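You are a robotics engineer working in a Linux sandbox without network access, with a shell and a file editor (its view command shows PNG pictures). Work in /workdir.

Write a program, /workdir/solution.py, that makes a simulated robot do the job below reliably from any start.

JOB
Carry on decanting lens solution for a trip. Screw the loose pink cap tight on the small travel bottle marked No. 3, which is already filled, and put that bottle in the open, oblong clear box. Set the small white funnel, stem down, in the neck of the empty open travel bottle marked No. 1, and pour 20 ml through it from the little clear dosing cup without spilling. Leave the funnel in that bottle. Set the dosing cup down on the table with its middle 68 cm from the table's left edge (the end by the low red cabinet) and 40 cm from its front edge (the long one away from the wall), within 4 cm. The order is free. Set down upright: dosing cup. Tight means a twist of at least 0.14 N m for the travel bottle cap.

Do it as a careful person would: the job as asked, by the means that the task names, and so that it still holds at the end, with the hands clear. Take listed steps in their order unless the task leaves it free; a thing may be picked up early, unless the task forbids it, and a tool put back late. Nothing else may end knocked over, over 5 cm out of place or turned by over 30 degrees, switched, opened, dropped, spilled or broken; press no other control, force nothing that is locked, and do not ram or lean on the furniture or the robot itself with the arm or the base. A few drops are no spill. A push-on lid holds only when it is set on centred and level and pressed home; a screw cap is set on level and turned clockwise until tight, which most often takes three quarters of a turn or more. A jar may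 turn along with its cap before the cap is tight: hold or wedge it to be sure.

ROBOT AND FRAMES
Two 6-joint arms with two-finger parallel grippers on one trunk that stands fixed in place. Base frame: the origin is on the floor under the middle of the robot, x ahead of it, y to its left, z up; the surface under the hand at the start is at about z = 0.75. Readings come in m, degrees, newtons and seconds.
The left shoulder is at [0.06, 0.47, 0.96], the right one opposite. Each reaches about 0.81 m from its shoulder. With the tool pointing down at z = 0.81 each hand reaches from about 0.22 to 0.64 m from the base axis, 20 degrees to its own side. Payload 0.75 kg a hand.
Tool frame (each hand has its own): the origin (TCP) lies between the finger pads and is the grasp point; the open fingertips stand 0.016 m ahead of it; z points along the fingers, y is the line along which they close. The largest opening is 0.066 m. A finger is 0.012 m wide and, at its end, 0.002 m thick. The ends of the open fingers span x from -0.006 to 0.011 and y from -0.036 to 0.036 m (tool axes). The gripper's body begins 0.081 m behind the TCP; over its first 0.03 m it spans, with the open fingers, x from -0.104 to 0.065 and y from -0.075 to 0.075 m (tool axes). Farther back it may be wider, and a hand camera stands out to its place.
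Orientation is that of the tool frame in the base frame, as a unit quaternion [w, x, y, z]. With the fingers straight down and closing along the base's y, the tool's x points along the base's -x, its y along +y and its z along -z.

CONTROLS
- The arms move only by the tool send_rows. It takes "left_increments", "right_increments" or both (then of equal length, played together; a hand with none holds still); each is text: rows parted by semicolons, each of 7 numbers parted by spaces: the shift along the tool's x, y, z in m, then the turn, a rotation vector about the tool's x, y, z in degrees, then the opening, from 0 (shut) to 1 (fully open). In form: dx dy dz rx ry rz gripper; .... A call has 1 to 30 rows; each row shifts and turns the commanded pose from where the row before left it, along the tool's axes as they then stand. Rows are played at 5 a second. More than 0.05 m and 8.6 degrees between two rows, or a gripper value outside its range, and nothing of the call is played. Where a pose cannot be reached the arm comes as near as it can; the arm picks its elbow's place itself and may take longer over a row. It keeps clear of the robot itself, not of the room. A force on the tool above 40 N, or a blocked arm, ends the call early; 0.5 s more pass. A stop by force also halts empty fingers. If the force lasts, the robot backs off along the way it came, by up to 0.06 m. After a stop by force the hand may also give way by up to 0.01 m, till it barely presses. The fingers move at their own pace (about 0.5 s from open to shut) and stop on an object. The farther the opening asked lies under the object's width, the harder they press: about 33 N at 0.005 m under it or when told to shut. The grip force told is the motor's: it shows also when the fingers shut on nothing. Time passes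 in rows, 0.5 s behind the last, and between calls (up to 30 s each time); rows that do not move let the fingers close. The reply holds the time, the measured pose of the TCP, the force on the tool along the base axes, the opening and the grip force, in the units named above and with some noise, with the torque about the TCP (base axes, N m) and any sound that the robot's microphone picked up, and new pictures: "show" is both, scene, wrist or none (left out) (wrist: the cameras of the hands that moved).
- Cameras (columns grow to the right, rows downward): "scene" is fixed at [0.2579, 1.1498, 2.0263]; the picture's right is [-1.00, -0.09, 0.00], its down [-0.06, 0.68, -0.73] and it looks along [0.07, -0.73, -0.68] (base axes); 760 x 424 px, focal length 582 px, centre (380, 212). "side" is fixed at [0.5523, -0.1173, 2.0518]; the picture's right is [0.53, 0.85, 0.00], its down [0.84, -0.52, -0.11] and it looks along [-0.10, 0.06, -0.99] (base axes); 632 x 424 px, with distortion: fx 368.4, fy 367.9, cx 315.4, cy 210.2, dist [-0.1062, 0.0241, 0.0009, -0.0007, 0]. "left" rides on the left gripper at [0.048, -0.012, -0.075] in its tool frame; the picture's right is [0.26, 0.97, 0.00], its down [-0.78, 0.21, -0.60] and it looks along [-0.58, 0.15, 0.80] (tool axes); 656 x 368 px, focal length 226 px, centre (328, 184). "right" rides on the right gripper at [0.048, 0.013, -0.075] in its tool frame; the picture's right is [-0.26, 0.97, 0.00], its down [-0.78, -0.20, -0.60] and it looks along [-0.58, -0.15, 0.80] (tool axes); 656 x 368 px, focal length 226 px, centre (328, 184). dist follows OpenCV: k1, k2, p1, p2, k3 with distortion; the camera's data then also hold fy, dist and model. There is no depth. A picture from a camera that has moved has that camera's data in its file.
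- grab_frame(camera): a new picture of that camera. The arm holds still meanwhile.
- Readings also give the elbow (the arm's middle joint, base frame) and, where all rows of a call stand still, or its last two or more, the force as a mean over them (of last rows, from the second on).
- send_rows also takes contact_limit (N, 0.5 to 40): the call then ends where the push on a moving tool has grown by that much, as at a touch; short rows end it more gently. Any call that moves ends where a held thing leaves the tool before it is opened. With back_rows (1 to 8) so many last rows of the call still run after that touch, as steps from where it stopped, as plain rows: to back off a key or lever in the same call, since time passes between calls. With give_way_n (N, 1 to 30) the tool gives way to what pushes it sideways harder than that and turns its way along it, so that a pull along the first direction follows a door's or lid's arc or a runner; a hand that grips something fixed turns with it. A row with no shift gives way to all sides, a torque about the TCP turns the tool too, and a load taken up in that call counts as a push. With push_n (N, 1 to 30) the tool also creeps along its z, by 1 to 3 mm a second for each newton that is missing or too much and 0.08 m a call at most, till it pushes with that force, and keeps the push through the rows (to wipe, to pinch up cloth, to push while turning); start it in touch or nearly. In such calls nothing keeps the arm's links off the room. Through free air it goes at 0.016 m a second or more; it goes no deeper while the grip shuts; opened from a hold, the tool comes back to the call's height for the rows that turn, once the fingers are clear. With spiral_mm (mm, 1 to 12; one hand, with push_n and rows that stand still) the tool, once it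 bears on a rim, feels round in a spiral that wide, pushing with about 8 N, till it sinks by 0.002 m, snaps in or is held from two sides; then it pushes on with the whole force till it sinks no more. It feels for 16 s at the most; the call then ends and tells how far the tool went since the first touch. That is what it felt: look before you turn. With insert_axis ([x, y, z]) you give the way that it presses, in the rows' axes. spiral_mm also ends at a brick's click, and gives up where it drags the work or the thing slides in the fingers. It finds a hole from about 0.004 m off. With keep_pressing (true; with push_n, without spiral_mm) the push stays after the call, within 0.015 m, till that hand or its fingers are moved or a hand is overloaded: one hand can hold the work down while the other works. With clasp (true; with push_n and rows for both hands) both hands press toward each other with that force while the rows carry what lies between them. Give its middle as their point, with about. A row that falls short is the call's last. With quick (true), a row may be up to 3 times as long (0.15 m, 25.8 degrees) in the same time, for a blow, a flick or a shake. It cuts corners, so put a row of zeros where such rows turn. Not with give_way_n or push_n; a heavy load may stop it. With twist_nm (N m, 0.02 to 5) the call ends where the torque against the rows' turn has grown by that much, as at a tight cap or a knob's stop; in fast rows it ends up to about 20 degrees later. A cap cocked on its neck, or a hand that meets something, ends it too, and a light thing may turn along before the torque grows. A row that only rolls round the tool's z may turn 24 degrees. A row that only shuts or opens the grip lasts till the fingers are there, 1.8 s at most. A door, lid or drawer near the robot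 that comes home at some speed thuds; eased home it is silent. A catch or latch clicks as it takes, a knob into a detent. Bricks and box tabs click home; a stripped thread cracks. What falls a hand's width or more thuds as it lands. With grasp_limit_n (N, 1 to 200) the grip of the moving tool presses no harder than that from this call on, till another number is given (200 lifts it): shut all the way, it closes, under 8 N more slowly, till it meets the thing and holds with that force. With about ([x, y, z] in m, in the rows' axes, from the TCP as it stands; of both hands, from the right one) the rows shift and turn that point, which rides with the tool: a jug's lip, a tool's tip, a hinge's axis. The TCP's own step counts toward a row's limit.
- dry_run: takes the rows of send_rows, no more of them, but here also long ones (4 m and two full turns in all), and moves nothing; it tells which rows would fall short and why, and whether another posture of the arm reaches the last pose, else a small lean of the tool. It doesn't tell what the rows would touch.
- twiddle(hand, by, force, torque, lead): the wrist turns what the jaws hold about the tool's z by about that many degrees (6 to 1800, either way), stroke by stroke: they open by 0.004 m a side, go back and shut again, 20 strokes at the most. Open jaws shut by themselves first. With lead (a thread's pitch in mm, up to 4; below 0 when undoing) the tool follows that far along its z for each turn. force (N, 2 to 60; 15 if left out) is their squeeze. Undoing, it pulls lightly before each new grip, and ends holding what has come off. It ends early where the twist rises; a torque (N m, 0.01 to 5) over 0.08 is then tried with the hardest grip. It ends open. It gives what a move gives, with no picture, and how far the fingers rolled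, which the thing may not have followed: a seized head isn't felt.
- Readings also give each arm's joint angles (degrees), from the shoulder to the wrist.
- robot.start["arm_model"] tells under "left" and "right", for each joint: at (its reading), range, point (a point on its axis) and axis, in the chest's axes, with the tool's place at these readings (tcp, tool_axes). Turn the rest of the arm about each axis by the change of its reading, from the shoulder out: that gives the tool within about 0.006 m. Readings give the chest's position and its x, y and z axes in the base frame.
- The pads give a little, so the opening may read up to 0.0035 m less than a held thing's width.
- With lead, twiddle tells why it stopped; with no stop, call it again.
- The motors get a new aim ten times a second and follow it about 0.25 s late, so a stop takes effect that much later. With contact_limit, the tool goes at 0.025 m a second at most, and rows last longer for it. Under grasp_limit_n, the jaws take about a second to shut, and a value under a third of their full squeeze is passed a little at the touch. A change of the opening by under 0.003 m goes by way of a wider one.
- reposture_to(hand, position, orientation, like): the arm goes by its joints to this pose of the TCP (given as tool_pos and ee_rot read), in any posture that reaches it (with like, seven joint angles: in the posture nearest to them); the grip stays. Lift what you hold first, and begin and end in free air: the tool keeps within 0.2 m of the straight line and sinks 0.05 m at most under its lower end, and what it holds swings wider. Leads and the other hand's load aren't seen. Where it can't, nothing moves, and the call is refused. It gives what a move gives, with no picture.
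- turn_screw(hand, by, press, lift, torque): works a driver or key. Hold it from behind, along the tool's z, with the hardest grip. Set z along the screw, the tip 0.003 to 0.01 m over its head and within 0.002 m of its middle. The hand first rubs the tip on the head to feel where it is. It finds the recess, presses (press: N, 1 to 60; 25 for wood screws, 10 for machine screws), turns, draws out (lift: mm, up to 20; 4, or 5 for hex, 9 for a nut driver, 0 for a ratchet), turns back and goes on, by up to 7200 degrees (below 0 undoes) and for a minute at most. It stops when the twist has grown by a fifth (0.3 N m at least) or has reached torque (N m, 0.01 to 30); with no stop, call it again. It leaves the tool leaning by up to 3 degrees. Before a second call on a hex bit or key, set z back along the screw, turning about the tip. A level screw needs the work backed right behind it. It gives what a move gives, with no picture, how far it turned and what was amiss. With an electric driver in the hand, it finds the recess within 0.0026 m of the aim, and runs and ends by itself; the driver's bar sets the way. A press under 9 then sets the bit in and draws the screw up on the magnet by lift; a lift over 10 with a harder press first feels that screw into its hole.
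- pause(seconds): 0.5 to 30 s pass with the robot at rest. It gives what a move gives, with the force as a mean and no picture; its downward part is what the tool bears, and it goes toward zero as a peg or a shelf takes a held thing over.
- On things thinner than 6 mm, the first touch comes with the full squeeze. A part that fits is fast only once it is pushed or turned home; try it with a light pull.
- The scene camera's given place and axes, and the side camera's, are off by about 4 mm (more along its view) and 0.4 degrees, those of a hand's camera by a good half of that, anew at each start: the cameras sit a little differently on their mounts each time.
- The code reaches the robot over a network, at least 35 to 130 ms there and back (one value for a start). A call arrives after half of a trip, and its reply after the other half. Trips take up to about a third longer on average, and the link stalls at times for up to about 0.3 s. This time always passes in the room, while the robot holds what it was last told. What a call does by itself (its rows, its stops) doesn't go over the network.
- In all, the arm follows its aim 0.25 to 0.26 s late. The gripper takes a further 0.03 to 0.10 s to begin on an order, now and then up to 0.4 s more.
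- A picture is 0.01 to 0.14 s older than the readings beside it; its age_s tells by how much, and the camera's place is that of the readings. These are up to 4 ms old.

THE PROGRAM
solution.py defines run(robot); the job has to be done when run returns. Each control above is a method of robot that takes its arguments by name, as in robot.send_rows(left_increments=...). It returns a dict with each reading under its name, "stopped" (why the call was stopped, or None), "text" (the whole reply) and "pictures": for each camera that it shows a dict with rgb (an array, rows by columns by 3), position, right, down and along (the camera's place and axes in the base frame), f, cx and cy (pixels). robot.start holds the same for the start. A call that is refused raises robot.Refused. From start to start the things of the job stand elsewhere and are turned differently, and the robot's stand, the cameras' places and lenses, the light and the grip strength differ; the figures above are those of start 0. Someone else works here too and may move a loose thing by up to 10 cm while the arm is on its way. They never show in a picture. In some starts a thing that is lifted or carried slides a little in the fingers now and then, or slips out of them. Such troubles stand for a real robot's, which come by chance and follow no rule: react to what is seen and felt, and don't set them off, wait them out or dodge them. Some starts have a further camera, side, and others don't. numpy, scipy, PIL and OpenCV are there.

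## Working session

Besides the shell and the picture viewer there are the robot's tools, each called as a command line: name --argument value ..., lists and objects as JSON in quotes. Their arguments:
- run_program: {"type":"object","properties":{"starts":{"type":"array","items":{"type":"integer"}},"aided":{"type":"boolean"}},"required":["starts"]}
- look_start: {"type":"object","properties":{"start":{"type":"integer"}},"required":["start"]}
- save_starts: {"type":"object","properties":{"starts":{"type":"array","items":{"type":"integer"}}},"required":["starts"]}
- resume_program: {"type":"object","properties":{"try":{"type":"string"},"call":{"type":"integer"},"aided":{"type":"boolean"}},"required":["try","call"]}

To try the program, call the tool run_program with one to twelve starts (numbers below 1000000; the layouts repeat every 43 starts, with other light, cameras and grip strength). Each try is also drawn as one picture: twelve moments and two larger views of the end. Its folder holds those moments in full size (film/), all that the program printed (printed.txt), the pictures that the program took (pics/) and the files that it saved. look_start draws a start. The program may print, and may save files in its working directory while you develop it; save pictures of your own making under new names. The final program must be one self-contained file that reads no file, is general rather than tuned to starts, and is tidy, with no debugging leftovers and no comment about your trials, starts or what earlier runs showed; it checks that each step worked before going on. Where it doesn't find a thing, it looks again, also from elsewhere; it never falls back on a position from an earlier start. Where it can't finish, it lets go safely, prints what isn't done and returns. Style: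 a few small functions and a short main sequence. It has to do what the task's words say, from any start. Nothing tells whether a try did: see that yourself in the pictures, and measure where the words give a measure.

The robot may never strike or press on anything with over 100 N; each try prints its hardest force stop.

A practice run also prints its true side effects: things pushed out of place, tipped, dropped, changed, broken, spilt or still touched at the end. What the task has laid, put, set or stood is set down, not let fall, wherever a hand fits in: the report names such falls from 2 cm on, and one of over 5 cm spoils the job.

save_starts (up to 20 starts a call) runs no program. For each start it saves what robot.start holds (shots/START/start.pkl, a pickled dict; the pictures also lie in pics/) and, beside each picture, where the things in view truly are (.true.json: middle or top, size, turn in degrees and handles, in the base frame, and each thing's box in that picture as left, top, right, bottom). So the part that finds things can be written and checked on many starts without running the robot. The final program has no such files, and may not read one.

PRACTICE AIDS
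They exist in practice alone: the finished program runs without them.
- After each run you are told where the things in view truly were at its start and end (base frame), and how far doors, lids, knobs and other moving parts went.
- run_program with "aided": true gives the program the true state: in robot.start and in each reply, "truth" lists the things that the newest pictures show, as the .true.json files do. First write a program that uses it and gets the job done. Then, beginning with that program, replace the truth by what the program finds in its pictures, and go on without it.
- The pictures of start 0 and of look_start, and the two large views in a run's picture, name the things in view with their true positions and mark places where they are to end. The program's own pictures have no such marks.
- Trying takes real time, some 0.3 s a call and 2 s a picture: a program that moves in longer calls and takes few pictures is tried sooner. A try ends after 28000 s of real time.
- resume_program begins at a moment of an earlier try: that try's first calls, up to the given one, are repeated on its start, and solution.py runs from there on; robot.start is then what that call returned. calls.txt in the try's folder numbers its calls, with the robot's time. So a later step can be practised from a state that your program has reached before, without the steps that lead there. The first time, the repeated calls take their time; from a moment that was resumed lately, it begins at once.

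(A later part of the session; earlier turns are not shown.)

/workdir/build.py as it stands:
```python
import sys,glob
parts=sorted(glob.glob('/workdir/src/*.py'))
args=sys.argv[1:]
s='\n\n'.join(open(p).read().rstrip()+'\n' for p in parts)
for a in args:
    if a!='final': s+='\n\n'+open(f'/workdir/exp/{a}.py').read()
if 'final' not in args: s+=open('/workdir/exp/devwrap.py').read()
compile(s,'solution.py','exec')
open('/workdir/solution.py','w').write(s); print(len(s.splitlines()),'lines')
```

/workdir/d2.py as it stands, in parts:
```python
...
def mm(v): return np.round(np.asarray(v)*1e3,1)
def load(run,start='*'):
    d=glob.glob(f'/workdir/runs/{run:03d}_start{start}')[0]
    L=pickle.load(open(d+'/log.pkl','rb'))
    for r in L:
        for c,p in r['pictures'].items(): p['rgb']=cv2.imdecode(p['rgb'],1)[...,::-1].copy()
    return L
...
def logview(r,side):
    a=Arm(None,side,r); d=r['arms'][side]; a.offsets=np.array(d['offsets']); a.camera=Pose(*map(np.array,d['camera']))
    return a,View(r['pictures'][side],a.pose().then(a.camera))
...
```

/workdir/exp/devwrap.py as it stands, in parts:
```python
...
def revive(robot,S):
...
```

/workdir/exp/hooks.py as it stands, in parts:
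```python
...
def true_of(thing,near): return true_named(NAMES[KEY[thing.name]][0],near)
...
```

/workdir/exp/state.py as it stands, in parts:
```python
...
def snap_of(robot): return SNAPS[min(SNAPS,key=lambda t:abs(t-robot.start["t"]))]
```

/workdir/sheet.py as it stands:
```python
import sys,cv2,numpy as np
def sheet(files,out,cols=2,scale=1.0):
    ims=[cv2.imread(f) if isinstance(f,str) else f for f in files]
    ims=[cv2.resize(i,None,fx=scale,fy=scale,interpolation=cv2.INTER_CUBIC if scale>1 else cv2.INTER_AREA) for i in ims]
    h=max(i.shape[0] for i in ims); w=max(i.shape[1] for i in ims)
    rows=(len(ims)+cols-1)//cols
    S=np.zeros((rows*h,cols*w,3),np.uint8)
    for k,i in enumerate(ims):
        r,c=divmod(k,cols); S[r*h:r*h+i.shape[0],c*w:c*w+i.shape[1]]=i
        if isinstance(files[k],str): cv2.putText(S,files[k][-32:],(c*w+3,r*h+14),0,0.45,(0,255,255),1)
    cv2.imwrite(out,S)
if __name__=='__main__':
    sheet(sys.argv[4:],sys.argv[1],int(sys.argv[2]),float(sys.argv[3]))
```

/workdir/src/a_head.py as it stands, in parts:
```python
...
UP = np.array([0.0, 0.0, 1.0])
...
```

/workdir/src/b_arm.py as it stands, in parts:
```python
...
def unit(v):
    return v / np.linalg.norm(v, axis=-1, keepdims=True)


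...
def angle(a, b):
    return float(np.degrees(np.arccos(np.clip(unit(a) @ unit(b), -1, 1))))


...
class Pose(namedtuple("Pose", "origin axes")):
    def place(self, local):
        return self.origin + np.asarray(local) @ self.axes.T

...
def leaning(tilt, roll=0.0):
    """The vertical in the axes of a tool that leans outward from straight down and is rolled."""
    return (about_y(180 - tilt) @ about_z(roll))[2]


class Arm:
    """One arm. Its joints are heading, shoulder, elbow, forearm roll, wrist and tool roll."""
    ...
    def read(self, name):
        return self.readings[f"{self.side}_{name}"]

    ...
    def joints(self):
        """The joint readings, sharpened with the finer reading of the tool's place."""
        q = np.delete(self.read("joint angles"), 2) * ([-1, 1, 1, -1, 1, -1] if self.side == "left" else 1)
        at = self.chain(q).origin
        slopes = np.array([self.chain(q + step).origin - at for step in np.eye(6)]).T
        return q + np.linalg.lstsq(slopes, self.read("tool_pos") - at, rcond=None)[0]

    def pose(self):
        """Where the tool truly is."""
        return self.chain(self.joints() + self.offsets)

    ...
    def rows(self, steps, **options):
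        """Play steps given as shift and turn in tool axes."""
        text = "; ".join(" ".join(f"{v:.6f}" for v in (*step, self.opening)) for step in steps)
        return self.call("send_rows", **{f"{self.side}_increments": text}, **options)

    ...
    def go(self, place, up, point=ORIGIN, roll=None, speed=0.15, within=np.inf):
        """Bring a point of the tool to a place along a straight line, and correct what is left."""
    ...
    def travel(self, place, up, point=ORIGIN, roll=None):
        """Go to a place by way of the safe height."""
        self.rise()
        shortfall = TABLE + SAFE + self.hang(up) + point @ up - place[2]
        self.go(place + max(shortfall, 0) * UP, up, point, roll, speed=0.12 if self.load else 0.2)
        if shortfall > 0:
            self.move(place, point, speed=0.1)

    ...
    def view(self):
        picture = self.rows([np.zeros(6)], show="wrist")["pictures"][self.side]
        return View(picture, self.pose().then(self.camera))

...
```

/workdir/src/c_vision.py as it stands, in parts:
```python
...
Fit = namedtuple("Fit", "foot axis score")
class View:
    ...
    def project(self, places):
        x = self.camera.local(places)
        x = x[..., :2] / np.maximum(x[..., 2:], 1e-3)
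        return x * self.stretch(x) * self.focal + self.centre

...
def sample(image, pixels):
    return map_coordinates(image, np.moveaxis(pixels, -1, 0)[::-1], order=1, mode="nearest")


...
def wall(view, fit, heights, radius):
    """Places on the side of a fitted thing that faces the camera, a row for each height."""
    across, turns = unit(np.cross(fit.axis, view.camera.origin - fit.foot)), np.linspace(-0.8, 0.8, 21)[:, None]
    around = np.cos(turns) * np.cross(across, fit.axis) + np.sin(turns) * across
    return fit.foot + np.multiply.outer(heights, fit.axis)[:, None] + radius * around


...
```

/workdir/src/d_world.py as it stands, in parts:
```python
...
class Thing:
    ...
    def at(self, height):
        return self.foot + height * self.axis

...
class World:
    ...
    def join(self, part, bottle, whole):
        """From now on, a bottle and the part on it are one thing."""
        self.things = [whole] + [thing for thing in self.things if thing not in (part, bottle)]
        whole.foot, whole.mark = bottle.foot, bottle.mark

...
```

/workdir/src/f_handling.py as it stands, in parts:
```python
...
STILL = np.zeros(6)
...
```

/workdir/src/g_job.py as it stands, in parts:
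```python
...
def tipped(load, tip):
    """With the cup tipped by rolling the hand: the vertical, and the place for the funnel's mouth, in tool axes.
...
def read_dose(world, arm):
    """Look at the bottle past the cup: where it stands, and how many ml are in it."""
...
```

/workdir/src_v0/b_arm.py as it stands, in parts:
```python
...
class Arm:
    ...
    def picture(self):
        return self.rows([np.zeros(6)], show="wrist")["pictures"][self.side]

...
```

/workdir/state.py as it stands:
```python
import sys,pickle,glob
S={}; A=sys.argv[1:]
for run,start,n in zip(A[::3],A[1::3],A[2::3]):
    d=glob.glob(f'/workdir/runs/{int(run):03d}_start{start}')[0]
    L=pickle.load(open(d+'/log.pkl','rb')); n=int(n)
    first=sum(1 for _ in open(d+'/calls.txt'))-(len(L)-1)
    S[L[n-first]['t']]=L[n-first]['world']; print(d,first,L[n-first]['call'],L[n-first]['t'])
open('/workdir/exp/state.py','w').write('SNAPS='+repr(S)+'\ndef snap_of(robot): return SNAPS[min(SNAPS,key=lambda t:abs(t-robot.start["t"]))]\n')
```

View /workdir/runs/056_start22/film.png

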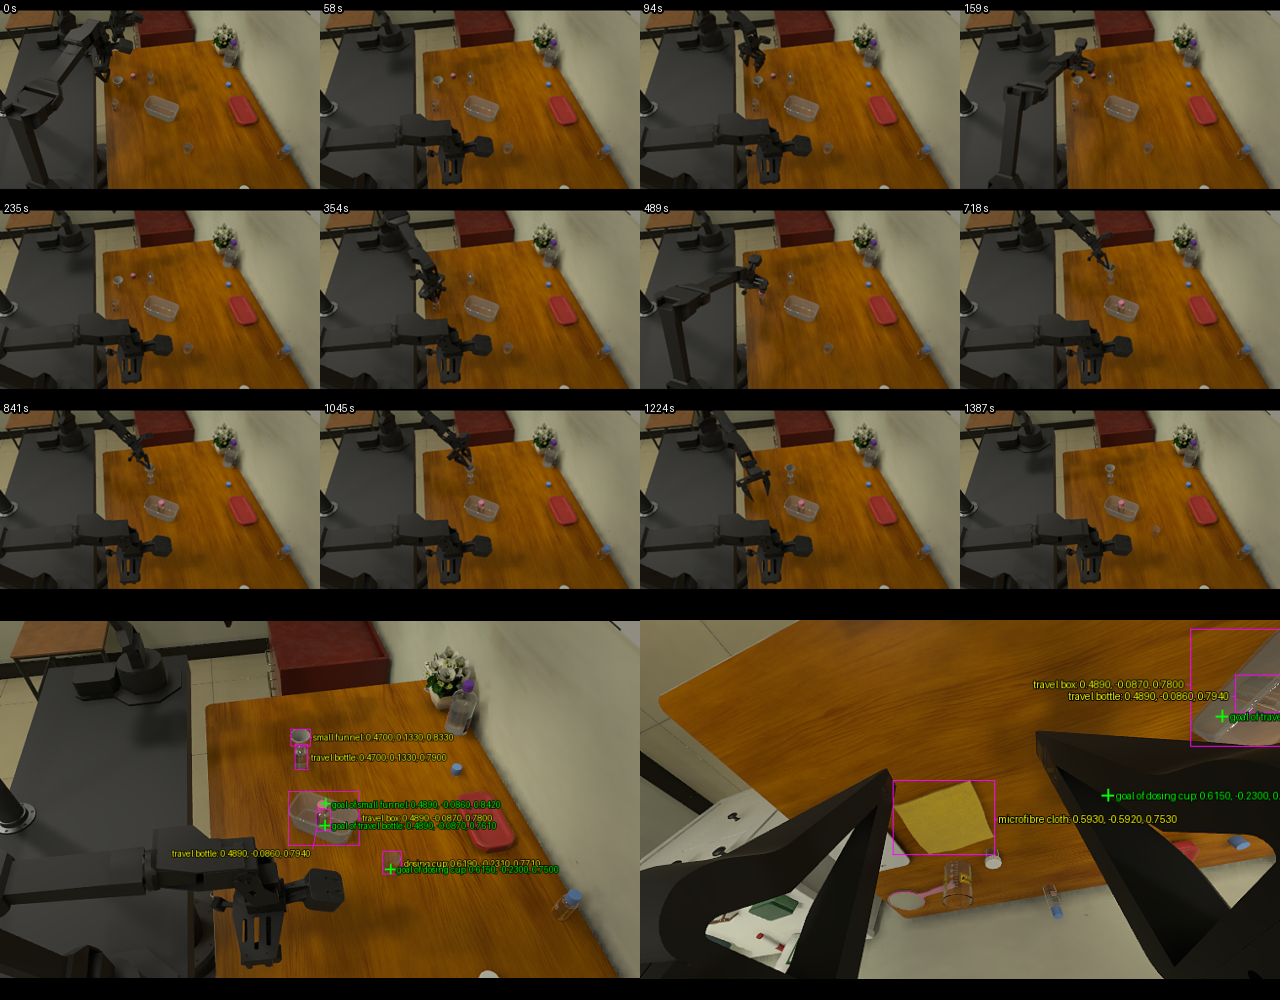

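```bash
cd /workdir; grep -v "call l\|call r" runs/056_start26/dev.txt | sed -n '/seat_funnel/,$p' | cut -c1-170 | head -70; echo; sed -n '/pack_bottle/,$p' runs/056_start27/dev.txt | cut -c1-230 | head -32
```

```text
[184 t443] seat_funnel 
[184 t443] pick ('funnel', 'left', 25, None)
[184 t443] close_in ('left', array([-0.42,  0.  , -0.91]), None)
[186 t447]   sees l funnel True [0.88] moved [-0.2  0.5  0.3] err (array([-4,  1]), 0)
[189 t450]   sees l funnel True [0.89] moved [-0.4 -0.1  0.1] err (array([-5,  1]), 0)
[196 t469]   load l funnel 0 foot [22.6 -0.  49.6] up [ 0.  -0.2 -0. ] gap 0.0 true tilt 69 err [ 38 100 135] z 122 
[196 t469] TROUBLE the funnel is not in the hand
[196 t469] regroup 
[202 t482]   sees r b1 True [0.47] moved [-1.   0.1  0.4] err (array([-6,  0]), 0)
[204 t485]   sees r cup True [0.67] moved [-0.2  1.3 -0.5] err (array([-5,  2]), 0)
[208 t494]   box l True (array([-4,  3]), 180)
[208 t494] find_missing ['funnel']
[244 t572] seat_funnel 
[244 t572] pick_fallen ([206, -22, 755], array([0.36, 0.86, 0.36]))
[244 t572] fetch_by_stem 
[244 t572] close_in ('left', array([ 0.2 ,  0.26, -0.94]), -122)
[246 t575]   sees l funnel True [0.88] moved [0.3 0.6 0.1] err (array([-14, -24]), 69)
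[250 t587]   sees l funnel True [0.93] moved [-1.5  1.   0.4] err (array([-16, -22]), 69)
[264 t624] pick ('funnel', 'left', 20, np.float64(-97.00416356780974))
[264 t624] close_in ('left', array([ 0.34,  0.  , -0.94]), -97)
[266 t627]   sees l funnel True [0.94] moved [ 0.4  0.  -0. ] err (array([  3, -25]), 70)
[270 t639]   sees l funnel True [0.91] moved [-1.4 -0.5 -0. ] err (array([  1, -25]), 70)
[277 t655]   load l funnel 0.77 foot [40.8 -0.2 34.7] up [ -0.2 -54.2  -0.1] gap 0.0451 true tilt 70 err [-5  1  0] z 125 
[279 t666] set_down ('left', [355, 220, 750])
[282 t676]   load l funnel 0 foot [40.8 -0.2 34.7] up [0. 0. 0.] gap 0.0451 true tilt 1 err [-6  1  1] z 25 
[290 t691]   sees l funnel True [0.91] moved [2.9 0.1 0.3] err (array([-4,  1]), 0)
[290 t691] pick ('funnel', 'left', 32, None)
[290 t691] close_in ('left', array([-0.53,  0.  , -0.85]), None)
[292 t694]   sees l funnel True [0.93] moved [-0.3 -0.1  0. ] err (array([-4,  1]), 0)
[295 t699]   sees l funnel True [0.92] moved [-0.3  0.2 -0.1] err (array([-5,  1]), 0)
[302 t715]   load l funnel 0.55 foot [27.5 -2.5 46.3] up [-1.8  0.4  1.1] gap 0.0439 true tilt 5 err [-5  1 -1] z 124 
[304 t722]   load l funnel 0.83 foot [27.6 -4.2 45.5] up [-2.1 -0.8  1.3] gap 0.0439 true tilt 3 err [-4  0 -1] z 124 
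[304 t722]   sees l b1 True [0.61] moved [ 1.1  0.  -1. ] err (array([-4,  0]), 0)
[306 t725]   load l funnel 0.8 foot [27.6 -4.2 45.6] up [-0.  0.  0.] gap 0.0439 true tilt 0 err [-5  1  0] z 97 
[306 t725]   sees l b1 True [0.68] moved [-0.8  0.5  1. ] err (array([-5,  1]), 0)
[327 t750]   home 21 calls, miss [0.6 0.6 0.2] aimed [ 1.2 -1.1  7.8]
[328 t750]   load l funnel 0.74 foot [27.5 -4.2 45.6] up [-0.  -0.1  0. ] gap 0.0439 true tilt 1 err [-5  1  0] z 79 
[331 t754]   load l funnel 0.81 foot [27.7 -4.2 45.4] up [-0.  -0.2 -0. ] gap 0.0439 true tilt 0 err [-5  0  0] z 100 
[331 t754]   sees l b1 True [0.77] moved [ 0.  -0.2  0.3] err (array([-5,  1]), 0)
[350 t775]   home 19 calls, miss [-1.5  2.2 -5.9] aimed [ 0.8 -1.3  7. ]
[351 t776]   load l funnel 0.64 foot [27.4 -4.1 45.7] up [ 0.1  0.3 -0. ] gap 0.0439 true tilt 1 err [-6  1 -1] z 72 
[357 t786]   sees l b1 True [0.64] moved [ 1.6 -2.4  2.7] err (array([-3, -2]), 0)
[357 t786] pour 
[357 t786] pick ('cup', 'right', 50, None)
[357 t786] close_in ('right', array([-0.77,  0.  , -0.64]), None)
[361 t796]   sees r cup True [0.66] moved [ 0.2 -1.   0.1] err (array([-4,  1]), 0)
[364 t803]   sees r cup True [0.47] moved [-0.7  1.4 -0.1] err (array([-5,  2]), 0)
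[371 t819]   load r cup 0 foot [17.2  0.  17.1] up [0.  0.3 0. ] gap 0.0333 true tilt 1 err [-5  2 -1] z 120 
[373 t822]   load r cup 0 foot [17.2  0.  17.1] up [0. 0. 0.] gap 0.0333 true tilt 1 err [-5  3 -1] z 130 
[373 t822]   sees r b1 True [0.42] moved [-1.3  3.2 -1.5] err (array([-5,  1]), 0)
[373 t822]   dose 0.0
[373 t822] tip_cup 70
[387 t877]   load r cup 0 foot [17.2  0.  17.1] up [0. 0. 0.] gap 0.0333 true tilt 1 err [-6  3 -2] z 131 
[387 t877]   sees r b1 True [0.55] moved [-1.6  0.1 -0.8] err (array([-6,  1]), 0)
[387 t877]   dose 18.2
[387 t877] tip_cup 76
[401 t935]   load r cup 0 foot [17.2  0.  17.1] up [0. 0. 0.] gap 0.0333 true tilt 1 err [-5  2 -1] z 128 
[401 t935]   sees r b1 True [0.56] moved [0.6 0.  0.3] err (array([-6,  1]), 0)
[401 t935]   dose 21.0
[401 t935] park_cup 
[401 t935] set_down ('right', [556, -230, 750])
[404 t943]   load r cup 0 foot [17.2  0.  17.1] up [0. 0. 0.] gap 0.0333 true tilt 1 err [-5  0 -2] z 25 
[410 t952]   sees r cup True [0.51] moved [ 1.2 -0.1 -0.2] err (array([-6,  0]), 0)

[140 t351] pack_bottle 
[144 t362]   box r True (array([4, 3]), 180)
[144 t362] set_down ('left', [385, 145, 750])
[149 t375]   load l b3 0.55 foot [-0.6 -0.2 83.2] up [ 0.3 -0.  -0. ] gap 0.025 true tilt 0 err [ 3 -1  5] z 26 rel 149
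[156 t390]   sees l b3 True [0.73] moved [ 0.2 -0.5 -0.2] err (array([3, 0]), 0)
[156 t390] pick ('b3', 'right', 45, None)
[156 t390] close_in ('right', array([-0.71,  0.  , -0.71]), None)
[160 t401]   sees r b3 True [0.8] moved [-0.7  0.1 -0.3] err (array([2, 1]), 0)
[163 t405]   sees r b3 True [0.77] moved [-0.2 -0.6  0.2] err (array([2, 0]), 0)
[170 t422]   load r b3 0.54 foot [52.8  0.7 55.6] up [ 0.5 -0.3 -0.5] gap 0.025 true tilt 2 err [2 1 3] z 105 rel 149
[170 t422] set_down ('right', [566, -52, 752])
[174 t430]   load r b3 0.26 foot [52.8  0.7 55.6] up [0. 0. 0.] gap 0.025 true tilt 0 err [3 1 4] z 25 rel 149
[183 t446]   box r True (array([3, 1]), 179)
[183 t446] TROUBLE the bottle is not in the box
[183 t446] regroup 
[187 t452]   sees r b3 False [0.15] moved [0. 0. 0.] err (array([1, 0]), 0)
[191 t462]   sees l b3 False [0.18] moved [0. 0. 0.] err (array([1, 0]), 0)
[195 t473]   sees r b1 True [0.7] moved [-0.4 -0.5  1.1] err (array([3, 0]), 0)
[197 t476]   sees r funnel True [0.88] moved [-0.4 -0.4 -0.2] err (array([ 3, -1]), 0)
[199 t481]   sees r cup True [0.82] moved [0.2 0.6 0.1] err (array([6, 2]), 0)
[201 t486]   box r True (array([3, 1]), 180)
[201 t486] find_missing ['b3']
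[321 t800] regroup 
[323 t804] regroup 
[325 t806] free_cup 
[325 t806] seat_funnel 
[325 t806] pick ('funnel', 'right', 25, None)
[325 t806] close_in ('right', array([-0.42,  0.  , -0.91]), None)
[325 t806] regroup 
[327 t809] regroup 
[329 t811] regroup 
[331 t813] park_cup 
```

```bash
cd /workdir; cat > t55.py <<'E'
from d2 import *
L=load(56,27)
for k in range(312,326):
    r=L[k]; a=r['args']; side='left' if 'left_increments' in a or a.get('hand')=='left' else 'right'
    print(k,r['call'],side,a.get('show',''),'L',r.get('left_joint angles'),r.get('left_tool_pos'),'R',r.get('right_joint angles'),r.get('right_tool_pos'),r.get('stopped'))
print(np.round(L[322]['arms']['left']['aim'],1),np.round(L[322]['arms']['right']['aim'],1))
ims=[L[k]['pictures']['right']['rgb'][...,::-1] for k in range(175,188) if 'right' in L[k]['pictures']]
print(len(ims)); cv2.imwrite('o.jpg',np.vstack([np.hstack(ims[:2]),np.hstack((ims+ims)[2:4])]))
E
python3 t55.py | cut -c1-260; sed -n '318,332p' runs/056_start27/calls.txt | cut -c1-200
```

```text
312 reposture_to left  L [43.9, 41.1, 0.0, 71.4, -0.4, 23.6, -4.5] [0.5344, 0.0138, 0.8889] R [-0.3, -16.5, 0.0, 114.6, -0.1, 83.4, -0.2] [0.3238, -0.4717, 1.0227] None
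313 send_rows left  L [0.2, -16.2, 0.0, 114.7, -0.6, 82.1, -0.4] [0.3283, 0.471, 1.0205] R [-0.3, -16.6, 0.0, 114.6, -0.1, 83.4, -0.2] [0.3235, -0.4719, 1.0229] None
314 send_rows right  L [0.2, -16.3, 0.0, 114.8, -0.6, 82.2, -0.4] [0.3275, 0.4712, 1.0204] R [33.4, 27.6, 0.0, 90.4, -0.3, 29.0, 0.3] [0.5323, -0.1592, 0.8902] None
315 send_rows right wrist L [0.2, -16.3, 0.0, 114.8, -0.6, 82.2, -0.4] [0.3274, 0.4713, 1.0204] R [33.4, 27.6, 0.0, 90.4, -0.4, 28.9, 0.4] [0.5326, -0.1587, 0.8904] None
316 reposture_to right  L [0.2, -16.3, 0.0, 114.9, -0.6, 82.2, -0.4] [0.3271, 0.4713, 1.0203] R [33.5, 27.6, 0.0, 90.3, -0.4, 28.9, 0.4] [0.533, -0.1585, 0.8906] None
317 send_rows right  L [0.1, -16.4, 0.0, 114.9, -0.6, 82.2, -0.4] [0.3265, 0.4716, 1.0202] R [0.1, -16.6, 0.0, 114.7, -0.2, 83.0, 0.0] [0.3245, -0.47, 1.0223] None
318 send_rows left  L [47.0, 43.7, 0.0, 66.6, -0.3, 26.2, -4.7] [0.5167, -0.0187, 0.8864] R [-0.1, -16.7, 0.0, 114.9, -0.2, 83.1, 0.0] [0.3234, -0.4714, 1.0223] None
319 send_rows left wrist L [47.0, 43.7, 0.0, 66.6, -0.3, 26.2, -4.7] [0.5167, -0.0189, 0.8866] R [-0.1, -16.8, 0.0, 114.9, -0.2, 83.1, 0.0] [0.3234, -0.4714, 1.0223] None
320 send_rows left  L [13.3, -59.9, 0.0, 169.8, 1.2, 35.0, -7.3] [0.2224, 0.4289, 0.8966] R [-0.2, -16.9, 0.0, 115.0, -0.2, 83.1, 0.0] [0.3228, -0.4714, 1.0222] None
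321 send_rows left wrist L [13.3, -59.9, 0.0, 169.8, 1.2, 35.0, -7.3] [0.2223, 0.429, 0.8964] R [-0.2, -16.9, 0.0, 115.0, -0.2, 83.1, 0.0] [0.3227, -0.4714, 1.0222] None
322 send_rows left  L [13.3, -59.9, 0.0, 169.9, 1.2, 35.0, -7.3] [0.2219, 0.4295, 0.8959] R [-0.2, -16.9, 0.0, 115.0, -0.2, 83.1, 0.0] [0.3225, -0.4715, 1.0222] None
323 send_rows right  L [13.3, -59.9, 0.0, 169.9, 1.2, 35.0, -7.3] [0.2217, 0.4295, 0.8956] R [-0.2, -16.9, 0.0, 115.0, -0.2, 83.1, 0.0] [0.3225, -0.4715, 1.0222] None
324 send_rows left  L [13.3, -59.9, 0.0, 170.0, 1.2, 35.0, -7.3] [0.2216, 0.4295, 0.8954] R [-0.2, -16.9, 0.0, 115.1, -0.2, 83.1, 0.0] [0.3224, -0.4715, 1.0223] None
325 send_rows right  L [13.3, -59.9, 0.0, 170.0, 1.2, 35.0, -7.3] [0.2214, 0.4295, 0.8955] R [-0.2, -17.0, 0.0, 115.1, -0.2, 83.1, 0.0] [0.3224, -0.4716, 1.0223] None
[-14.4 -60.6 170.2   0.   34.8   5.1] [ -0.3 -17.8 114.8  -0.1  83.1   0. ]
3
318 791.7 s send_rows
319 792.4 s send_rows
320 799.2 s send_rows
321 800.0 s send_rows
322 802.5 s send_rows
323 803.6 s send_rows
324 804.9 s send_rows
325 806.0 s send_rows
326 807.4 s send_rows
327 808.6 s send_rows
328 809.8 s send_rows
329 810.9 s send_rows
330 812.2 s send_rows
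331 813.3 s send_rows
332 814.6 s send_rows
```

View /workdir/o.jpg

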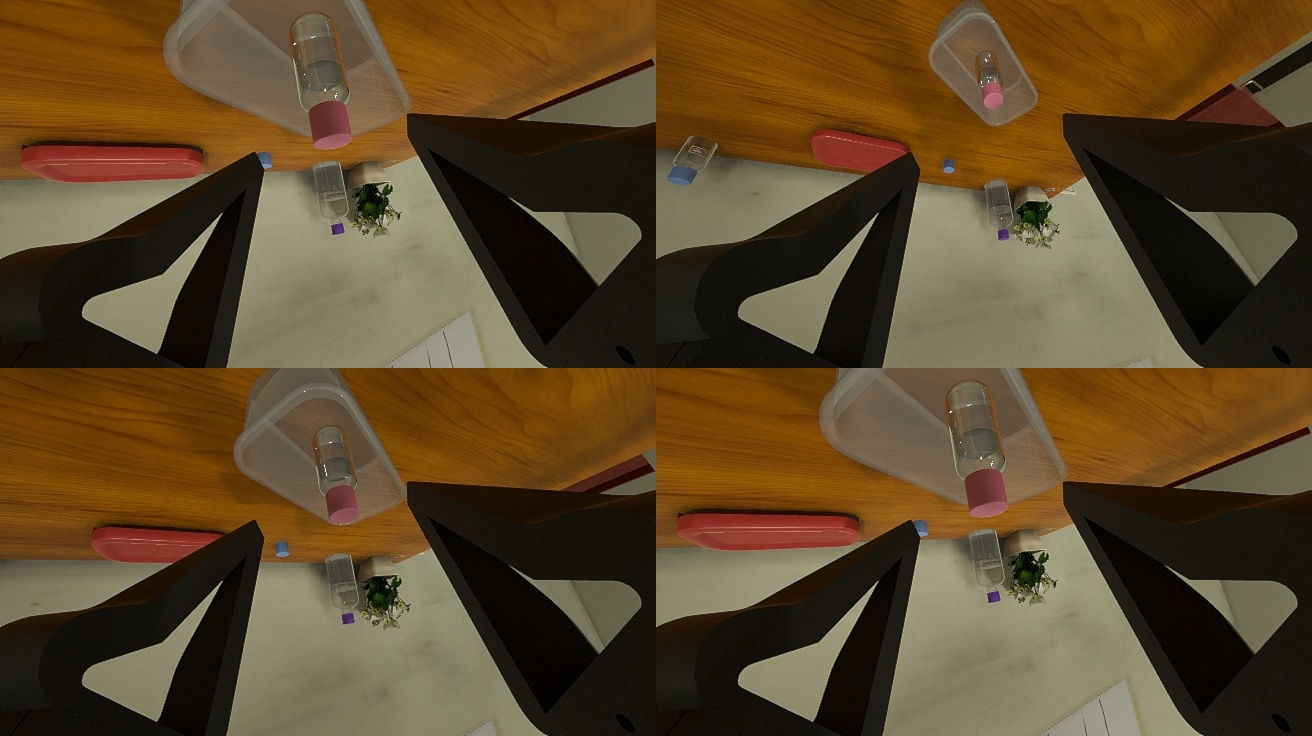

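```bash
cd /workdir; cat > t56.py <<'E'
from d2 import *
import re,os
out=[]
for p in sorted(glob.glob('runs/0[235]*_start*/dev.txt')):
    run=int(p[5:8]); s=int(p.split('start')[1].split('/')[0]); txt=open(p).read()
    m=re.search(r'\[(\d+) t\d+\] (free_cup|TROUBLE the bottle is not in)',txt)
    if run not in (29,38,56) or not m or 'pack_bottle' not in txt: continue
    L=pickle.load(open(p.replace('dev.txt','log.pkl'),'rb')); c=int(m[1])
    ks=[k for k in range(c-8,c+1) if L[k]['pictures']][-2:] if run==56 else [c]
    for k in ks:
        r=L[k]; side=list(r['pictures'])[0]; q=r['pictures'][side]; q['rgb']=cv2.imdecode(q['rgb'],1)[...,::-1].copy(); a,v=logview(r,side)
        f=L[k-1]['world']['feet']['capped'][0]
        if f is None: continue
        f=np.array(f); col=lambda P:np.array([np.median(sample(q['rgb'][...,i].astype(float),v.project(P))) for i in range(3)])
        fit=Fit(f,UP,1); cs=col(wall(v,fit,np.linspace(.069,.079,4),0.0125).reshape(-1,3)); ct=col(f+0.085*UP+np.random.uniform(-1,1,(30,3))*[.005,.005,0])
        out.append('%d %s side %s b/g %.2f b/r %.2f g/r %.2f top b/g %.2f b/r %.2f g/r %.2f'%(s,'near' if k==ks[0] else 'far ',cs.astype(int),cs[2]/cs[1],cs[2]/cs[0],cs[1]/cs[0],ct[2]/ct[1],ct[2]/ct[0],ct[1]/ct[0]))
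print('\n'.join(out))
E
python3 t56.py | head -45; grep -v "call r" runs/056_start28/dev.txt | cut -c1-200 | head -36
```

```text
13 near side [127  64  67] b/g 1.04 b/r 0.53 g/r 0.51 top b/g 1.05 b/r 0.56 g/r 0.53
16 near side [90 47 49] b/g 1.04 b/r 0.55 g/r 0.52 top b/g 1.11 b/r 0.64 g/r 0.58
2 near side [108  56  60] b/g 1.08 b/r 0.56 g/r 0.52 top b/g 1.11 b/r 0.66 g/r 0.60
23 near side [194 111 125] b/g 1.13 b/r 0.65 g/r 0.58 top b/g 1.09 b/r 0.64 g/r 0.59
3 near side [123  64  74] b/g 1.14 b/r 0.60 g/r 0.52 top b/g 1.12 b/r 0.75 g/r 0.67
8 near side [104  51  51] b/g 1.01 b/r 0.50 g/r 0.49 top b/g 1.12 b/r 0.66 g/r 0.59
1 near side [96 49 52] b/g 1.07 b/r 0.55 g/r 0.51 top b/g 1.17 b/r 0.70 g/r 0.60
10 near side [142  72  80] b/g 1.10 b/r 0.56 g/r 0.51 top b/g 1.13 b/r 0.61 g/r 0.54
11 near side [139  69  72] b/g 1.04 b/r 0.52 g/r 0.50 top b/g 1.10 b/r 0.64 g/r 0.58
12 near side [124  67  70] b/g 1.04 b/r 0.56 g/r 0.54 top b/g 1.07 b/r 0.57 g/r 0.53
14 near side [129  67  73] b/g 1.09 b/r 0.57 g/r 0.52 top b/g 1.12 b/r 0.66 g/r 0.59
15 near side [119  60  65] b/g 1.08 b/r 0.55 g/r 0.51 top b/g 1.12 b/r 0.66 g/r 0.59
17 near side [141  78  84] b/g 1.08 b/r 0.60 g/r 0.55 top b/g 1.13 b/r 0.68 g/r 0.60
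5 near side [148  77  85] b/g 1.10 b/r 0.58 g/r 0.53 top b/g 1.08 b/r 0.68 g/r 0.62
7 near side [128  67  73] b/g 1.09 b/r 0.57 g/r 0.52 top b/g 1.10 b/r 0.69 g/r 0.62
9 near side [145  83  83] b/g 1.01 b/r 0.57 g/r 0.57 top b/g 1.11 b/r 0.62 g/r 0.55
18 near side [141  79  87] b/g 1.11 b/r 0.62 g/r 0.56 top b/g 1.16 b/r 0.70 g/r 0.60
18 far  side [161  92 104] b/g 1.13 b/r 0.65 g/r 0.57 top b/g 1.17 b/r 0.72 g/r 0.61
19 near side [135  73  81] b/g 1.10 b/r 0.60 g/r 0.55 top b/g 1.11 b/r 0.61 g/r 0.55
19 far  side [145  78  82] b/g 1.05 b/r 0.57 g/r 0.54 top b/g 1.07 b/r 0.64 g/r 0.60
20 near side [143  75  82] b/g 1.09 b/r 0.57 g/r 0.53 top b/g 1.08 b/r 0.68 g/r 0.63
20 far  side [162  90  98] b/g 1.09 b/r 0.61 g/r 0.56 top b/g 1.11 b/r 0.67 g/r 0.61
21 near side [122  73  81] b/g 1.11 b/r 0.66 g/r 0.60 top b/g 1.17 b/r 0.69 g/r 0.59
21 far  side [130  85  92] b/g 1.08 b/r 0.71 g/r 0.65 top b/g 1.16 b/r 0.74 g/r 0.64
22 near side [145  87  82] b/g 0.94 b/r 0.57 g/r 0.60 top b/g 1.07 b/r 0.61 g/r 0.57
22 far  side [136  73  75] b/g 1.02 b/r 0.55 g/r 0.54 top b/g 1.08 b/r 0.61 g/r 0.57
24 near side [152  89 100] b/g 1.12 b/r 0.66 g/r 0.59 top b/g 1.16 b/r 0.67 g/r 0.58
24 far  side [168  97 109] b/g 1.12 b/r 0.65 g/r 0.58 top b/g 1.17 b/r 0.72 g/r 0.61
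25 near side [147  75  78] b/g 1.04 b/r 0.53 g/r 0.51 top b/g 1.07 b/r 0.62 g/r 0.58
25 far  side [159  96  94] b/g 0.97 b/r 0.59 g/r 0.61 top b/g 1.09 b/r 0.65 g/r 0.59
26 near side [217 119 132] b/g 1.10 b/r 0.61 g/r 0.55 top b/g 1.12 b/r 0.66 g/r 0.59
26 far  side [200 115 125] b/g 1.09 b/r 0.62 g/r 0.58 top b/g 1.12 b/r 0.65 g/r 0.58
27 near side [105  55  53] b/g 0.97 b/r 0.51 g/r 0.53 top b/g 1.01 b/r 0.51 g/r 0.51
27 far  side [146  91  91] b/g 1.01 b/r 0.62 g/r 0.62 top b/g 1.12 b/r 0.66 g/r 0.59
29 near side [134  69  73] b/g 1.06 b/r 0.55 g/r 0.52 top b/g 1.13 b/r 0.66 g/r 0.58
29 far  side [155  91  95] b/g 1.05 b/r 0.61 g/r 0.59 top b/g 1.15 b/r 0.68 g/r 0.59
30 near side [124  65  67] b/g 1.04 b/r 0.55 g/r 0.52 top b/g 1.09 b/r 0.64 g/r 0.59
30 far  side [167  98 100] b/g 1.02 b/r 0.60 g/r 0.59 top b/g 1.14 b/r 0.69 g/r 0.60
[0 t0] take_stock 
[0 t0] find_missing ['cap', 'b3', 'b1', 'funnel', 'cup']
[24 t43]   box l True (array([  5, -14]), 4)
[36 t83]   filled? 1.0
[73 t182]   box l True (array([-2,  5]), 0)
[81 t201] screw_cap_on 
[81 t201] pick ('b3', 'left', 25, None)
[81 t201] close_in ('left', array([-0.42,  0.  , -0.91]), None)
[83 t204]   sees l b3 True [0.67] moved [-0.7  0.6 -0.4] err (array([-6,  5]), 0)
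[86 t208]   sees l b3 True [0.64] moved [-0.6 -0.3 -0.1] err (array([-6,  5]), 0)
[97 t227]   load l b3 0.43 foot [16.5 -0.  42.2] up [ 0.   1.2 -0. ] gap 0.0326 true tilt 0 err [-6  5  0] z 119 
[97 t227] set_down ('left', [565, 325, 750])
[100 t234]   load l b3 0.52 foot [16.1  0.  42.7] up [ 0.1  0.9 -0.1] gap 0.0326 true tilt 1 err [-7  4 -1] z 23 
[106 t243]   sees l b3 True [0.69] moved [-0.3  1.6 -0.2] err (array([-7,  5]), 0)
[106 t243] pick ('cap', 'left', 0, 0)
[106 t243] close_in ('left', array([-0.,  0., -1.]), 0)
[109 t249]   sees l cap True [0.87] moved [ 0.8  0.2 -0.5] err (array([-4,  2]), 0)
[112 t254]   sees l cap True [0.89] moved [-1.1  0.3 -0.4] err (array([-5,  3]), 0)
[119 t270]   load l cap 0.52 foot [ 0.1  0.1 21.6] up [-0.3 -0.2  0. ] gap 0.025 true tilt 0 err [-5  4 -1] z 121 
[124 t289]   load l cap 0.43 foot [-0.1  0.1 21.8] up [-0.2 -0.1  0. ] gap 0.025 true tilt 1 err [-6  5 -2] z 149 rel 291
[124 t289]   sees l b3 True [0.36] moved [-0.4 -0.1 -0.5] err (array([-8,  4]), 0)
[126 t292]   load l cap 0.36 foot [-0.2  0.2 21.8] up [-0. -0. -0.] gap 0.025 true tilt 0 err [-6  5 -2] z 113 rel 291
[126 t292]   sees l b3 True [0.35] moved [ 2.7 -1.4 -1.3] err (array([-5,  3]), 0)
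[168 t335]   home 42 calls, miss [0.9 0.2 0.3] aimed [0.9 0.1 1.3]
[169 t337]   call l [] tcp [569 325 849] q5 -160 F [-4.0, 1.9, 8.9] M [-0.03, -0.16, -0.01] gaps 0.025 0.066
[173 t343] TROUBLE the cap did not take hold of the bottle
[173 t343] regroup 
[177 t349]   load l cap 0.48 foot [-0.5  0.2 22.1] up [-0.1 -0.1 -0. ] gap 0.025 true tilt 1 err [-7  5 -2] z 124 
[177 t349]   sees l b3 False [0.3] moved [0. 0. 0.] err (array([-4,  3]), 0)
[177 t349]   sees r b3 False [] moved [0. 0. 0.] err (array([-4,  3]), 0)
[181 t361]   sees r b1 True [0.78] moved [-0.3  1.2  0.1] err (array([-3,  2]), 0)
[186 t374]   load l cap 0.4 foot [-0.5  0.3 22.1] up [-0. -0. -0.] gap 0.025 true tilt 1 err [-6  5 -1] z 124 
[186 t374]   sees l funnel True [0.8] moved [-2.3  1.   0.1] err (array([-7,  4]), 0)
[191 t388]   sees r cup True [0.86] moved [-0.1  1.1  0.1] err (array([1, 6]), 0)
[191 t388]   box l False False
[193 t393]   box r True (array([-4,  7]), 1)
```

```bash
cd /workdir; cat > t57.py <<'E'
from d2 import *
L=load(56,26)
for k in range(364,404):
    r=L[k]; a=Arm.__new__(Arm); a.side='right'; a.readings=r; a.shoulder=np.array([0.06,-0.47,0.96]); a.offsets=np.array(r['arms']['right']['offsets']); W=r.get('world'); ld=W['arms']['right']['load']
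    if not ld: continue
    t=a.pose(); up=t.axes@ld[2]; top=t.place(ld[1])+0.041*up; dh=unit(up*up[2]-UP+1e-9); lip=top+0.0204*dh; mouth=np.array(W['feet']['funnelled'][0])+0.108*UP
    print(k,'t%.0f'%r['t'],'tip %.0f'%angle(up,UP),'lip-mouth',mm(lip-mouth),'dir',np.round(unit(up*[1,1,0])[:2],2),'q',np.round(a.joints()),'gap',r['right_finger_gap'],[l[:80] for l in r['text'].split('\n') if not l.startswith(('left','right','t:','chest'))])
ims=[cv2.resize(L[k]['pictures']['right']['rgb'][:200,180:480,::-1],None,fx=1.7,fy=1.7) for k in (373,387,401)]
cv2.imwrite('o.jpg',np.hstack(ims))
E
python3 t57.py | cut -c1-200; ls runs/056_start26/film
```

```text
367 t809 tip 0 lip-mouth [   0.1 -110.8  -70.1] dir [ 0.66 -0.76] q [ 44.  37. 113.  -0. -21.   0.] gap 0.066 []
368 t813 tip 0 lip-mouth [  8.4 -97.4 -70.9] dir [ 1.   -0.08] q [ 44.  37. 113.  -0. -21.   0.] gap 0.0338 []
369 t816 tip 0 lip-mouth [   7.4 -102.5  -71. ] dir [ 0.94 -0.33] q [ 44.  37. 113.  -0. -21.   0.] gap 0.0335 []
370 t819 tip 1 lip-mouth [  0.4 -80.6  48.5] dir [0.57 0.82] q [ 43.  19. 113.   6.  -2.  -7.] gap 0.0333 []
371 t819 tip 0 lip-mouth [  0.2 -80.1  49.8] dir [0.55 0.83] q [ 43.  19. 113.   6.  -2.  -7.] gap 0.0333 []
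372 t821 tip 0 lip-mouth [ -99.2 -100.9   60.6] dir [-0.88 -0.48] q [ 49.  11. 123.  -0.  -5.  -1.] gap 0.0333 []
373 t822 tip 0 lip-mouth [ -98.  -104.1   62.1] dir [-0.88 -0.48] q [ 49.  11. 123.  -0.  -5.  -1.] gap 0.0333 []
374 t826 tip 1 lip-mouth [13.  14.2 58. ] dir [0.75 0.66] q [49. 30. 92. -0.  8. -1.] gap 0.0333 []
375 t828 tip 0 lip-mouth [-20.3  -4.3  59.8] dir [-0.97 -0.25] q [49. 30. 92.  1.  7. -2.] gap 0.0333 []
376 t832 tip 12 lip-mouth [-7.9  6.8 52.5] dir [-0.81  0.59] q [ 48.  30.  92.   1.   7. -18.] gap 0.0333 []
377 t836 tip 21 lip-mouth [-4.4  2.6 46.8] dir [-0.81  0.58] q [ 47.  31.  92.  -0.   7. -28.] gap 0.0333 []
378 t841 tip 33 lip-mouth [-2.9  1.2 36.1] dir [-0.87  0.49] q [ 47.  31.  91.  -1.   6. -44.] gap 0.0333 []
379 t846 tip 45 lip-mouth [-5.1  1.2 27.9] dir [-0.92  0.39] q [ 47.  32.  90.  -0.   7. -62.] gap 0.0333 []
380 t851 tip 58 lip-mouth [-4.2  1.5 24. ] dir [-0.96  0.27] q [ 47.  32.  90.  -1.   7. -79.] gap 0.0333 []
381 t857 tip 70 lip-mouth [-4.8 -0.2 20.6] dir [-0.99  0.12] q [ 48.  32.  89.  -0.   8. -99.] gap 0.0333 []
382 t860 tip 70 lip-mouth [-4.8  0.4 21.3] dir [-0.99  0.12] q [ 48.  32.  89.  -0.   8. -99.] gap 0.0333 []
383 t864 tip 55 lip-mouth [-5.4  2.2 26.1] dir [-0.96  0.29] q [ 47.  32.  89.   2.   8. -78.] gap 0.0333 []
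384 t868 tip 28 lip-mouth [-4.7  2.9 49.4] dir [-0.86  0.51] q [ 47.  30.  91.   2.   8. -40.] gap 0.0333 []
385 t873 tip 1 lip-mouth [ 7.3 16.4 66. ] dir [0.39 0.92] q [49. 29. 92. -1.  9. -1.] gap 0.0333 []
386 t876 tip 0 lip-mouth [ -89.9 -109.5   62.6] dir [-0.31 -0.95] q [ 50.  11. 123.  -2.  -5.   2.] gap 0.0333 []
387 t877 tip 0 lip-mouth [ -92.8 -107.7   63.4] dir [-0.53 -0.85] q [ 50.  11. 123.  -2.  -5.   2.] gap 0.0333 []
388 t881 tip 0 lip-mouth [ 6.1 17.7 56.7] dir [0.37 0.93] q [49. 30. 93.  1.  7. -2.] gap 0.0333 []
389 t886 tip 12 lip-mouth [-6.9  8.2 53.2] dir [-0.81  0.59] q [ 48.  30.  92.   0.   7. -17.] gap 0.0333 []
390 t887 tip 12 lip-mouth [-7.   6.9 51.1] dir [-0.79  0.61] q [ 48.  30.  92.   0.   7. -18.] gap 0.0333 []
391 t891 tip 21 lip-mouth [-4.1  3.1 49.6] dir [-0.82  0.57] q [ 47.  30.  92.   1.   7. -30.] gap 0.0333 []
392 t896 tip 33 lip-mouth [-3.9  3.3 37. ] dir [-0.88  0.47] q [ 47.  32.  91.   1.   6. -46.] gap 0.0333 []
393 t902 tip 47 lip-mouth [-4.8  2.1 27.9] dir [-0.93  0.37] q [ 47.  32.  91.  -0.   7. -65.] gap 0.0333 []
394 t908 tip 61 lip-mouth [-4.7  1.1 23.2] dir [-0.97  0.22] q [ 48.  32.  90.  -1.   7. -84.] gap 0.0333 []
395 t914 tip 76 lip-mouth [-4.6 -0.5 18.4] dir [-1.    0.03] q [  48.   32.   89.   -3.    8. -106.] gap 0.0333 []
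396 t918 tip 76 lip-mouth [-4.4  0.3 19.8] dir [-1.    0.03] q [  48.   32.   89.   -2.    8. -106.] gap 0.0333 []
397 t922 tip 55 lip-mouth [-5.5  2.1 25.4] dir [-0.95  0.3 ] q [ 48.  32.  90.  -1.   8. -75.] gap 0.0333 []
398 t927 tip 28 lip-mouth [-3.   2.  50.2] dir [-0.85  0.52] q [ 47.  30.  91.  -2.   8. -37.] gap 0.0333 []
399 t931 tip 1 lip-mouth [11.3 15.5 66.6] dir [0.6 0.8] q [49. 29. 92.  1.  9. -2.] gap 0.0333 []
400 t934 tip 0 lip-mouth [ -98.2 -105.4   61.1] dir [-0.74 -0.68] q [ 50.  11. 124.   2.  -6.  -2.] gap 0.0333 []
401 t935 tip 0 lip-mouth [ -96.5 -107.8   60.8] dir [-0.62 -0.78] q [ 50.  11. 124.   2.  -6.  -2.] gap 0.0333 []
402 t940 tip 1 lip-mouth [ 109.1 -205.9   54. ] dir [0.96 0.28] q [ 27.  22. 107.   1.   1.  -2.] gap 0.0333 []
403 t942 tip 0 lip-mouth [ 100.9 -193.3  -42.8] dir [0.43 0.91] q [ 28.  35. 108.   1. -15.  -1.] gap 0.0333 []
00_0s.png
01_33s.png
02_82s.png
03_120s.png
04_180s.png
05_251s.png
06_315s.png
07_443s.png
08_589s.png
09_733s.png
10_857s.png
11_961s.png
```

View /workdir/o.jpg

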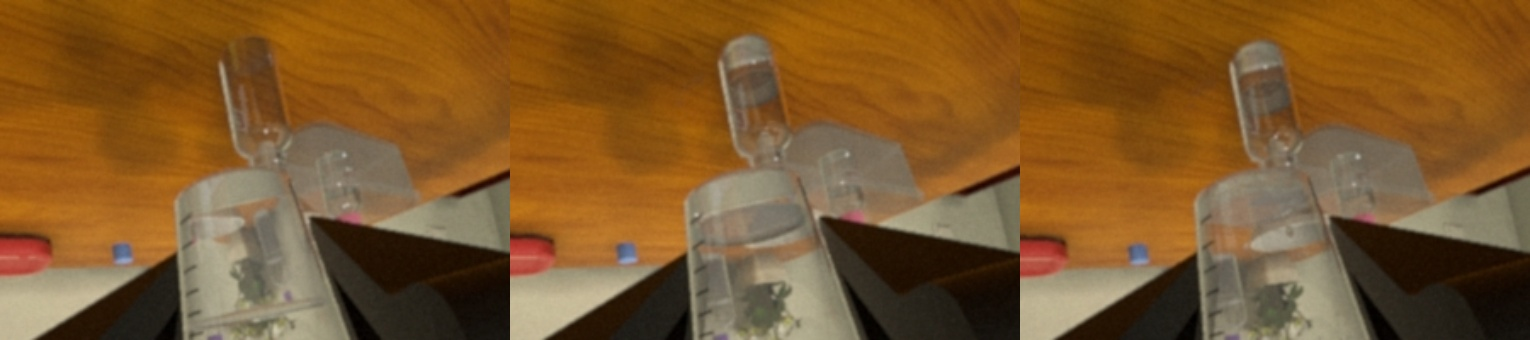

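```bash
cd /workdir; printf 'def run(robot):\n    pass\n' > solution.py
```

```text
(no output)
```

resume_program --try "056_start26" --call 373 --aided true

```text
start 26: the program ran to its end; ended at 822 s after 0 calls; force stops 0; side effects: dosing cup is still touched; picture: runs/057_start26/film.png
truly, at the start (base frame, m): travel bottle middle [0.436, 0.273, 0.79], turned 1.0 degrees; travel box middle [0.532, 0.138, 0.78], turned 90.0 degrees; small funnel middle [0.262, 0.102, 0.778], turned -53.0 degrees; travel bottle middle [0.47, -0.019, 0.79], turned 66.0 degrees; dosing cup middle [0.459, -0.119, 0.771], turned 5.0 degrees; table top [0.615, -0.02, 0.75], turned -90.0 degrees; travel bottle cap middle [0.33, 0.19, 0.761], turned -90.0 degrees
truly, at the end (base frame, m): travel bottle middle [0.534, 0.138, 0.794], turned -88.0 degrees; travel box middle [0.532, 0.138, 0.78], turned 90.0 degrees; small funnel middle [0.47, -0.019, 0.835], turned -162.0 degrees; travel bottle middle [0.47, -0.019, 0.79], turned 66.0 degrees; dosing cup middle [0.39, -0.115, 0.902], turned 12.0 degrees; table top [0.615, -0.02, 0.75], turned -90.0 degrees; travel bottle cap middle [0.534, 0.138, 0.827], turned 7.0 degrees
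truly, parts that move: kitchen scale tare button slides from 0 (shut) to 2 (open) mm: -0 at the start, -0 to -0 on the way, -0 at the end; lens solution bottle flip lid turns from 0 (shut) to 150 (open) degrees: -0 at the start, -0 to -0 on the way, -0 at the end
```

resume_program --try "056_start26" --call 387 --aided true

```text
start 26: the program ran to its end; ended at 877 s after 0 calls; force stops 0; side effects: dosing cup is still touched; something was spilt; picture: runs/058_start26/film.png
truly, at the start (base frame, m): travel bottle middle [0.436, 0.273, 0.79], turned 1.0 degrees; travel box middle [0.532, 0.138, 0.78], turned 90.0 degrees; small funnel middle [0.262, 0.102, 0.778], turned -53.0 degrees; travel bottle middle [0.47, -0.019, 0.79], turned 66.0 degrees; dosing cup middle [0.459, -0.119, 0.771], turned 5.0 degrees; table top [0.615, -0.02, 0.75], turned -90.0 degrees; travel bottle cap middle [0.33, 0.19, 0.761], turned -90.0 degrees
truly, at the end (base frame, m): travel bottle middle [0.534, 0.138, 0.794], turned -88.0 degrees; travel box middle [0.532, 0.138, 0.78], turned 90.0 degrees; small funnel middle [0.47, -0.019, 0.833], turned -174.0 degrees; travel bottle middle [0.47, -0.019, 0.79], turned 66.0 degrees; dosing cup middle [0.388, -0.111, 0.903], turned 12.0 degrees; table top [0.615, -0.02, 0.75], turned -90.0 degrees; travel bottle cap middle [0.534, 0.138, 0.827], turned 7.0 degrees
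```

```bash
cd /workdir; python3 state.py 56 26 373 >/dev/null; cat > exp/e20.py <<'E'
def run(robot):
    w=revive(robot,snap_of(robot)); arm=w.right; b=w.funnelled; eye=w.left; ims=[]
    mouth=b.at(b.height)
    eye.travel(mouth+0.005*UP,leaning(80),np.array([0,0,0.11]))
    def shot(tag):
        v=eye.view(); c=v.project(mouth[None])[0]; z=400/150; M=np.array([[z,0,200-z*c[0]],[0,z,200-z*c[1]]])
        im=cv2.rotate(cv2.warpAffine(v.picture['rgb'][...,::-1].copy(),M,(400,400),flags=cv2.INTER_CUBIC),cv2.ROTATE_180); f=true_of(w.funnel,mouth); c=true_of(w.cup,mouth)
        cv2.putText(im,f"{tag} f{f and f['tilt']} c{c and c['tilt']}",(3,14),0,0.5,(0,0,0),1); ims.append(im)
    for tip in (0, 12, 21, 33,39,45,52,58,64,70):
        arm.go(mouth, *tipped(arm.load, tip), speed=0.04 if tip else 0.1, within=0.003 if tip < 30 else np.inf)
        if tip>20: shot(tip)
    arm.rows([STILL] * 15)
    for tip in (55, 28, 0):
        arm.go(mouth + 0.008 * UP, *tipped(arm.load, tip), speed=0.1)
    cv2.imwrite('pour.jpg',np.vstack([np.hstack(ims[:4]),np.hstack(ims[4:8])]))
    print(read_dose(w,arm))
E
python3 build.py common hooks state e20
```

```text
1636 lines
```

resume_program --try "056_start26" --call 373 --aided true

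```text
start 26: the program ran to its end; ended at 906 s after 33 calls; force stops 0; side effects: dosing cup is still touched; picture: runs/059_start26/film.png
truly, at the start (base frame, m): travel bottle middle [0.436, 0.273, 0.79], turned 1.0 degrees; travel box middle [0.532, 0.138, 0.78], turned 90.0 degrees; small funnel middle [0.262, 0.102, 0.778], turned -53.0 degrees; travel bottle middle [0.47, -0.019, 0.79], turned 66.0 degrees; dosing cup middle [0.459, -0.119, 0.771], turned 5.0 degrees; table top [0.615, -0.02, 0.75], turned -90.0 degrees; travel bottle cap middle [0.33, 0.19, 0.761], turned -90.0 degrees
truly, at the end (base frame, m): travel bottle middle [0.534, 0.138, 0.794], turned -88.0 degrees; travel box middle [0.532, 0.138, 0.78], turned 90.0 degrees; small funnel middle [0.47, -0.019, 0.833], turned -174.0 degrees; travel bottle middle [0.47, -0.019, 0.79], turned 66.0 degrees; dosing cup middle [0.389, -0.111, 0.902], turned 12.0 degrees; table top [0.615, -0.02, 0.75], turned -90.0 degrees; travel bottle cap middle [0.534, 0.138, 0.827], turned 7.0 degrees
truly, parts that move: lens solution bottle flip lid turns from 0 (shut) to 150 (open) degrees: -0 at the start, -0 to -0 on the way, -0 at the end
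20.82500000000004
```

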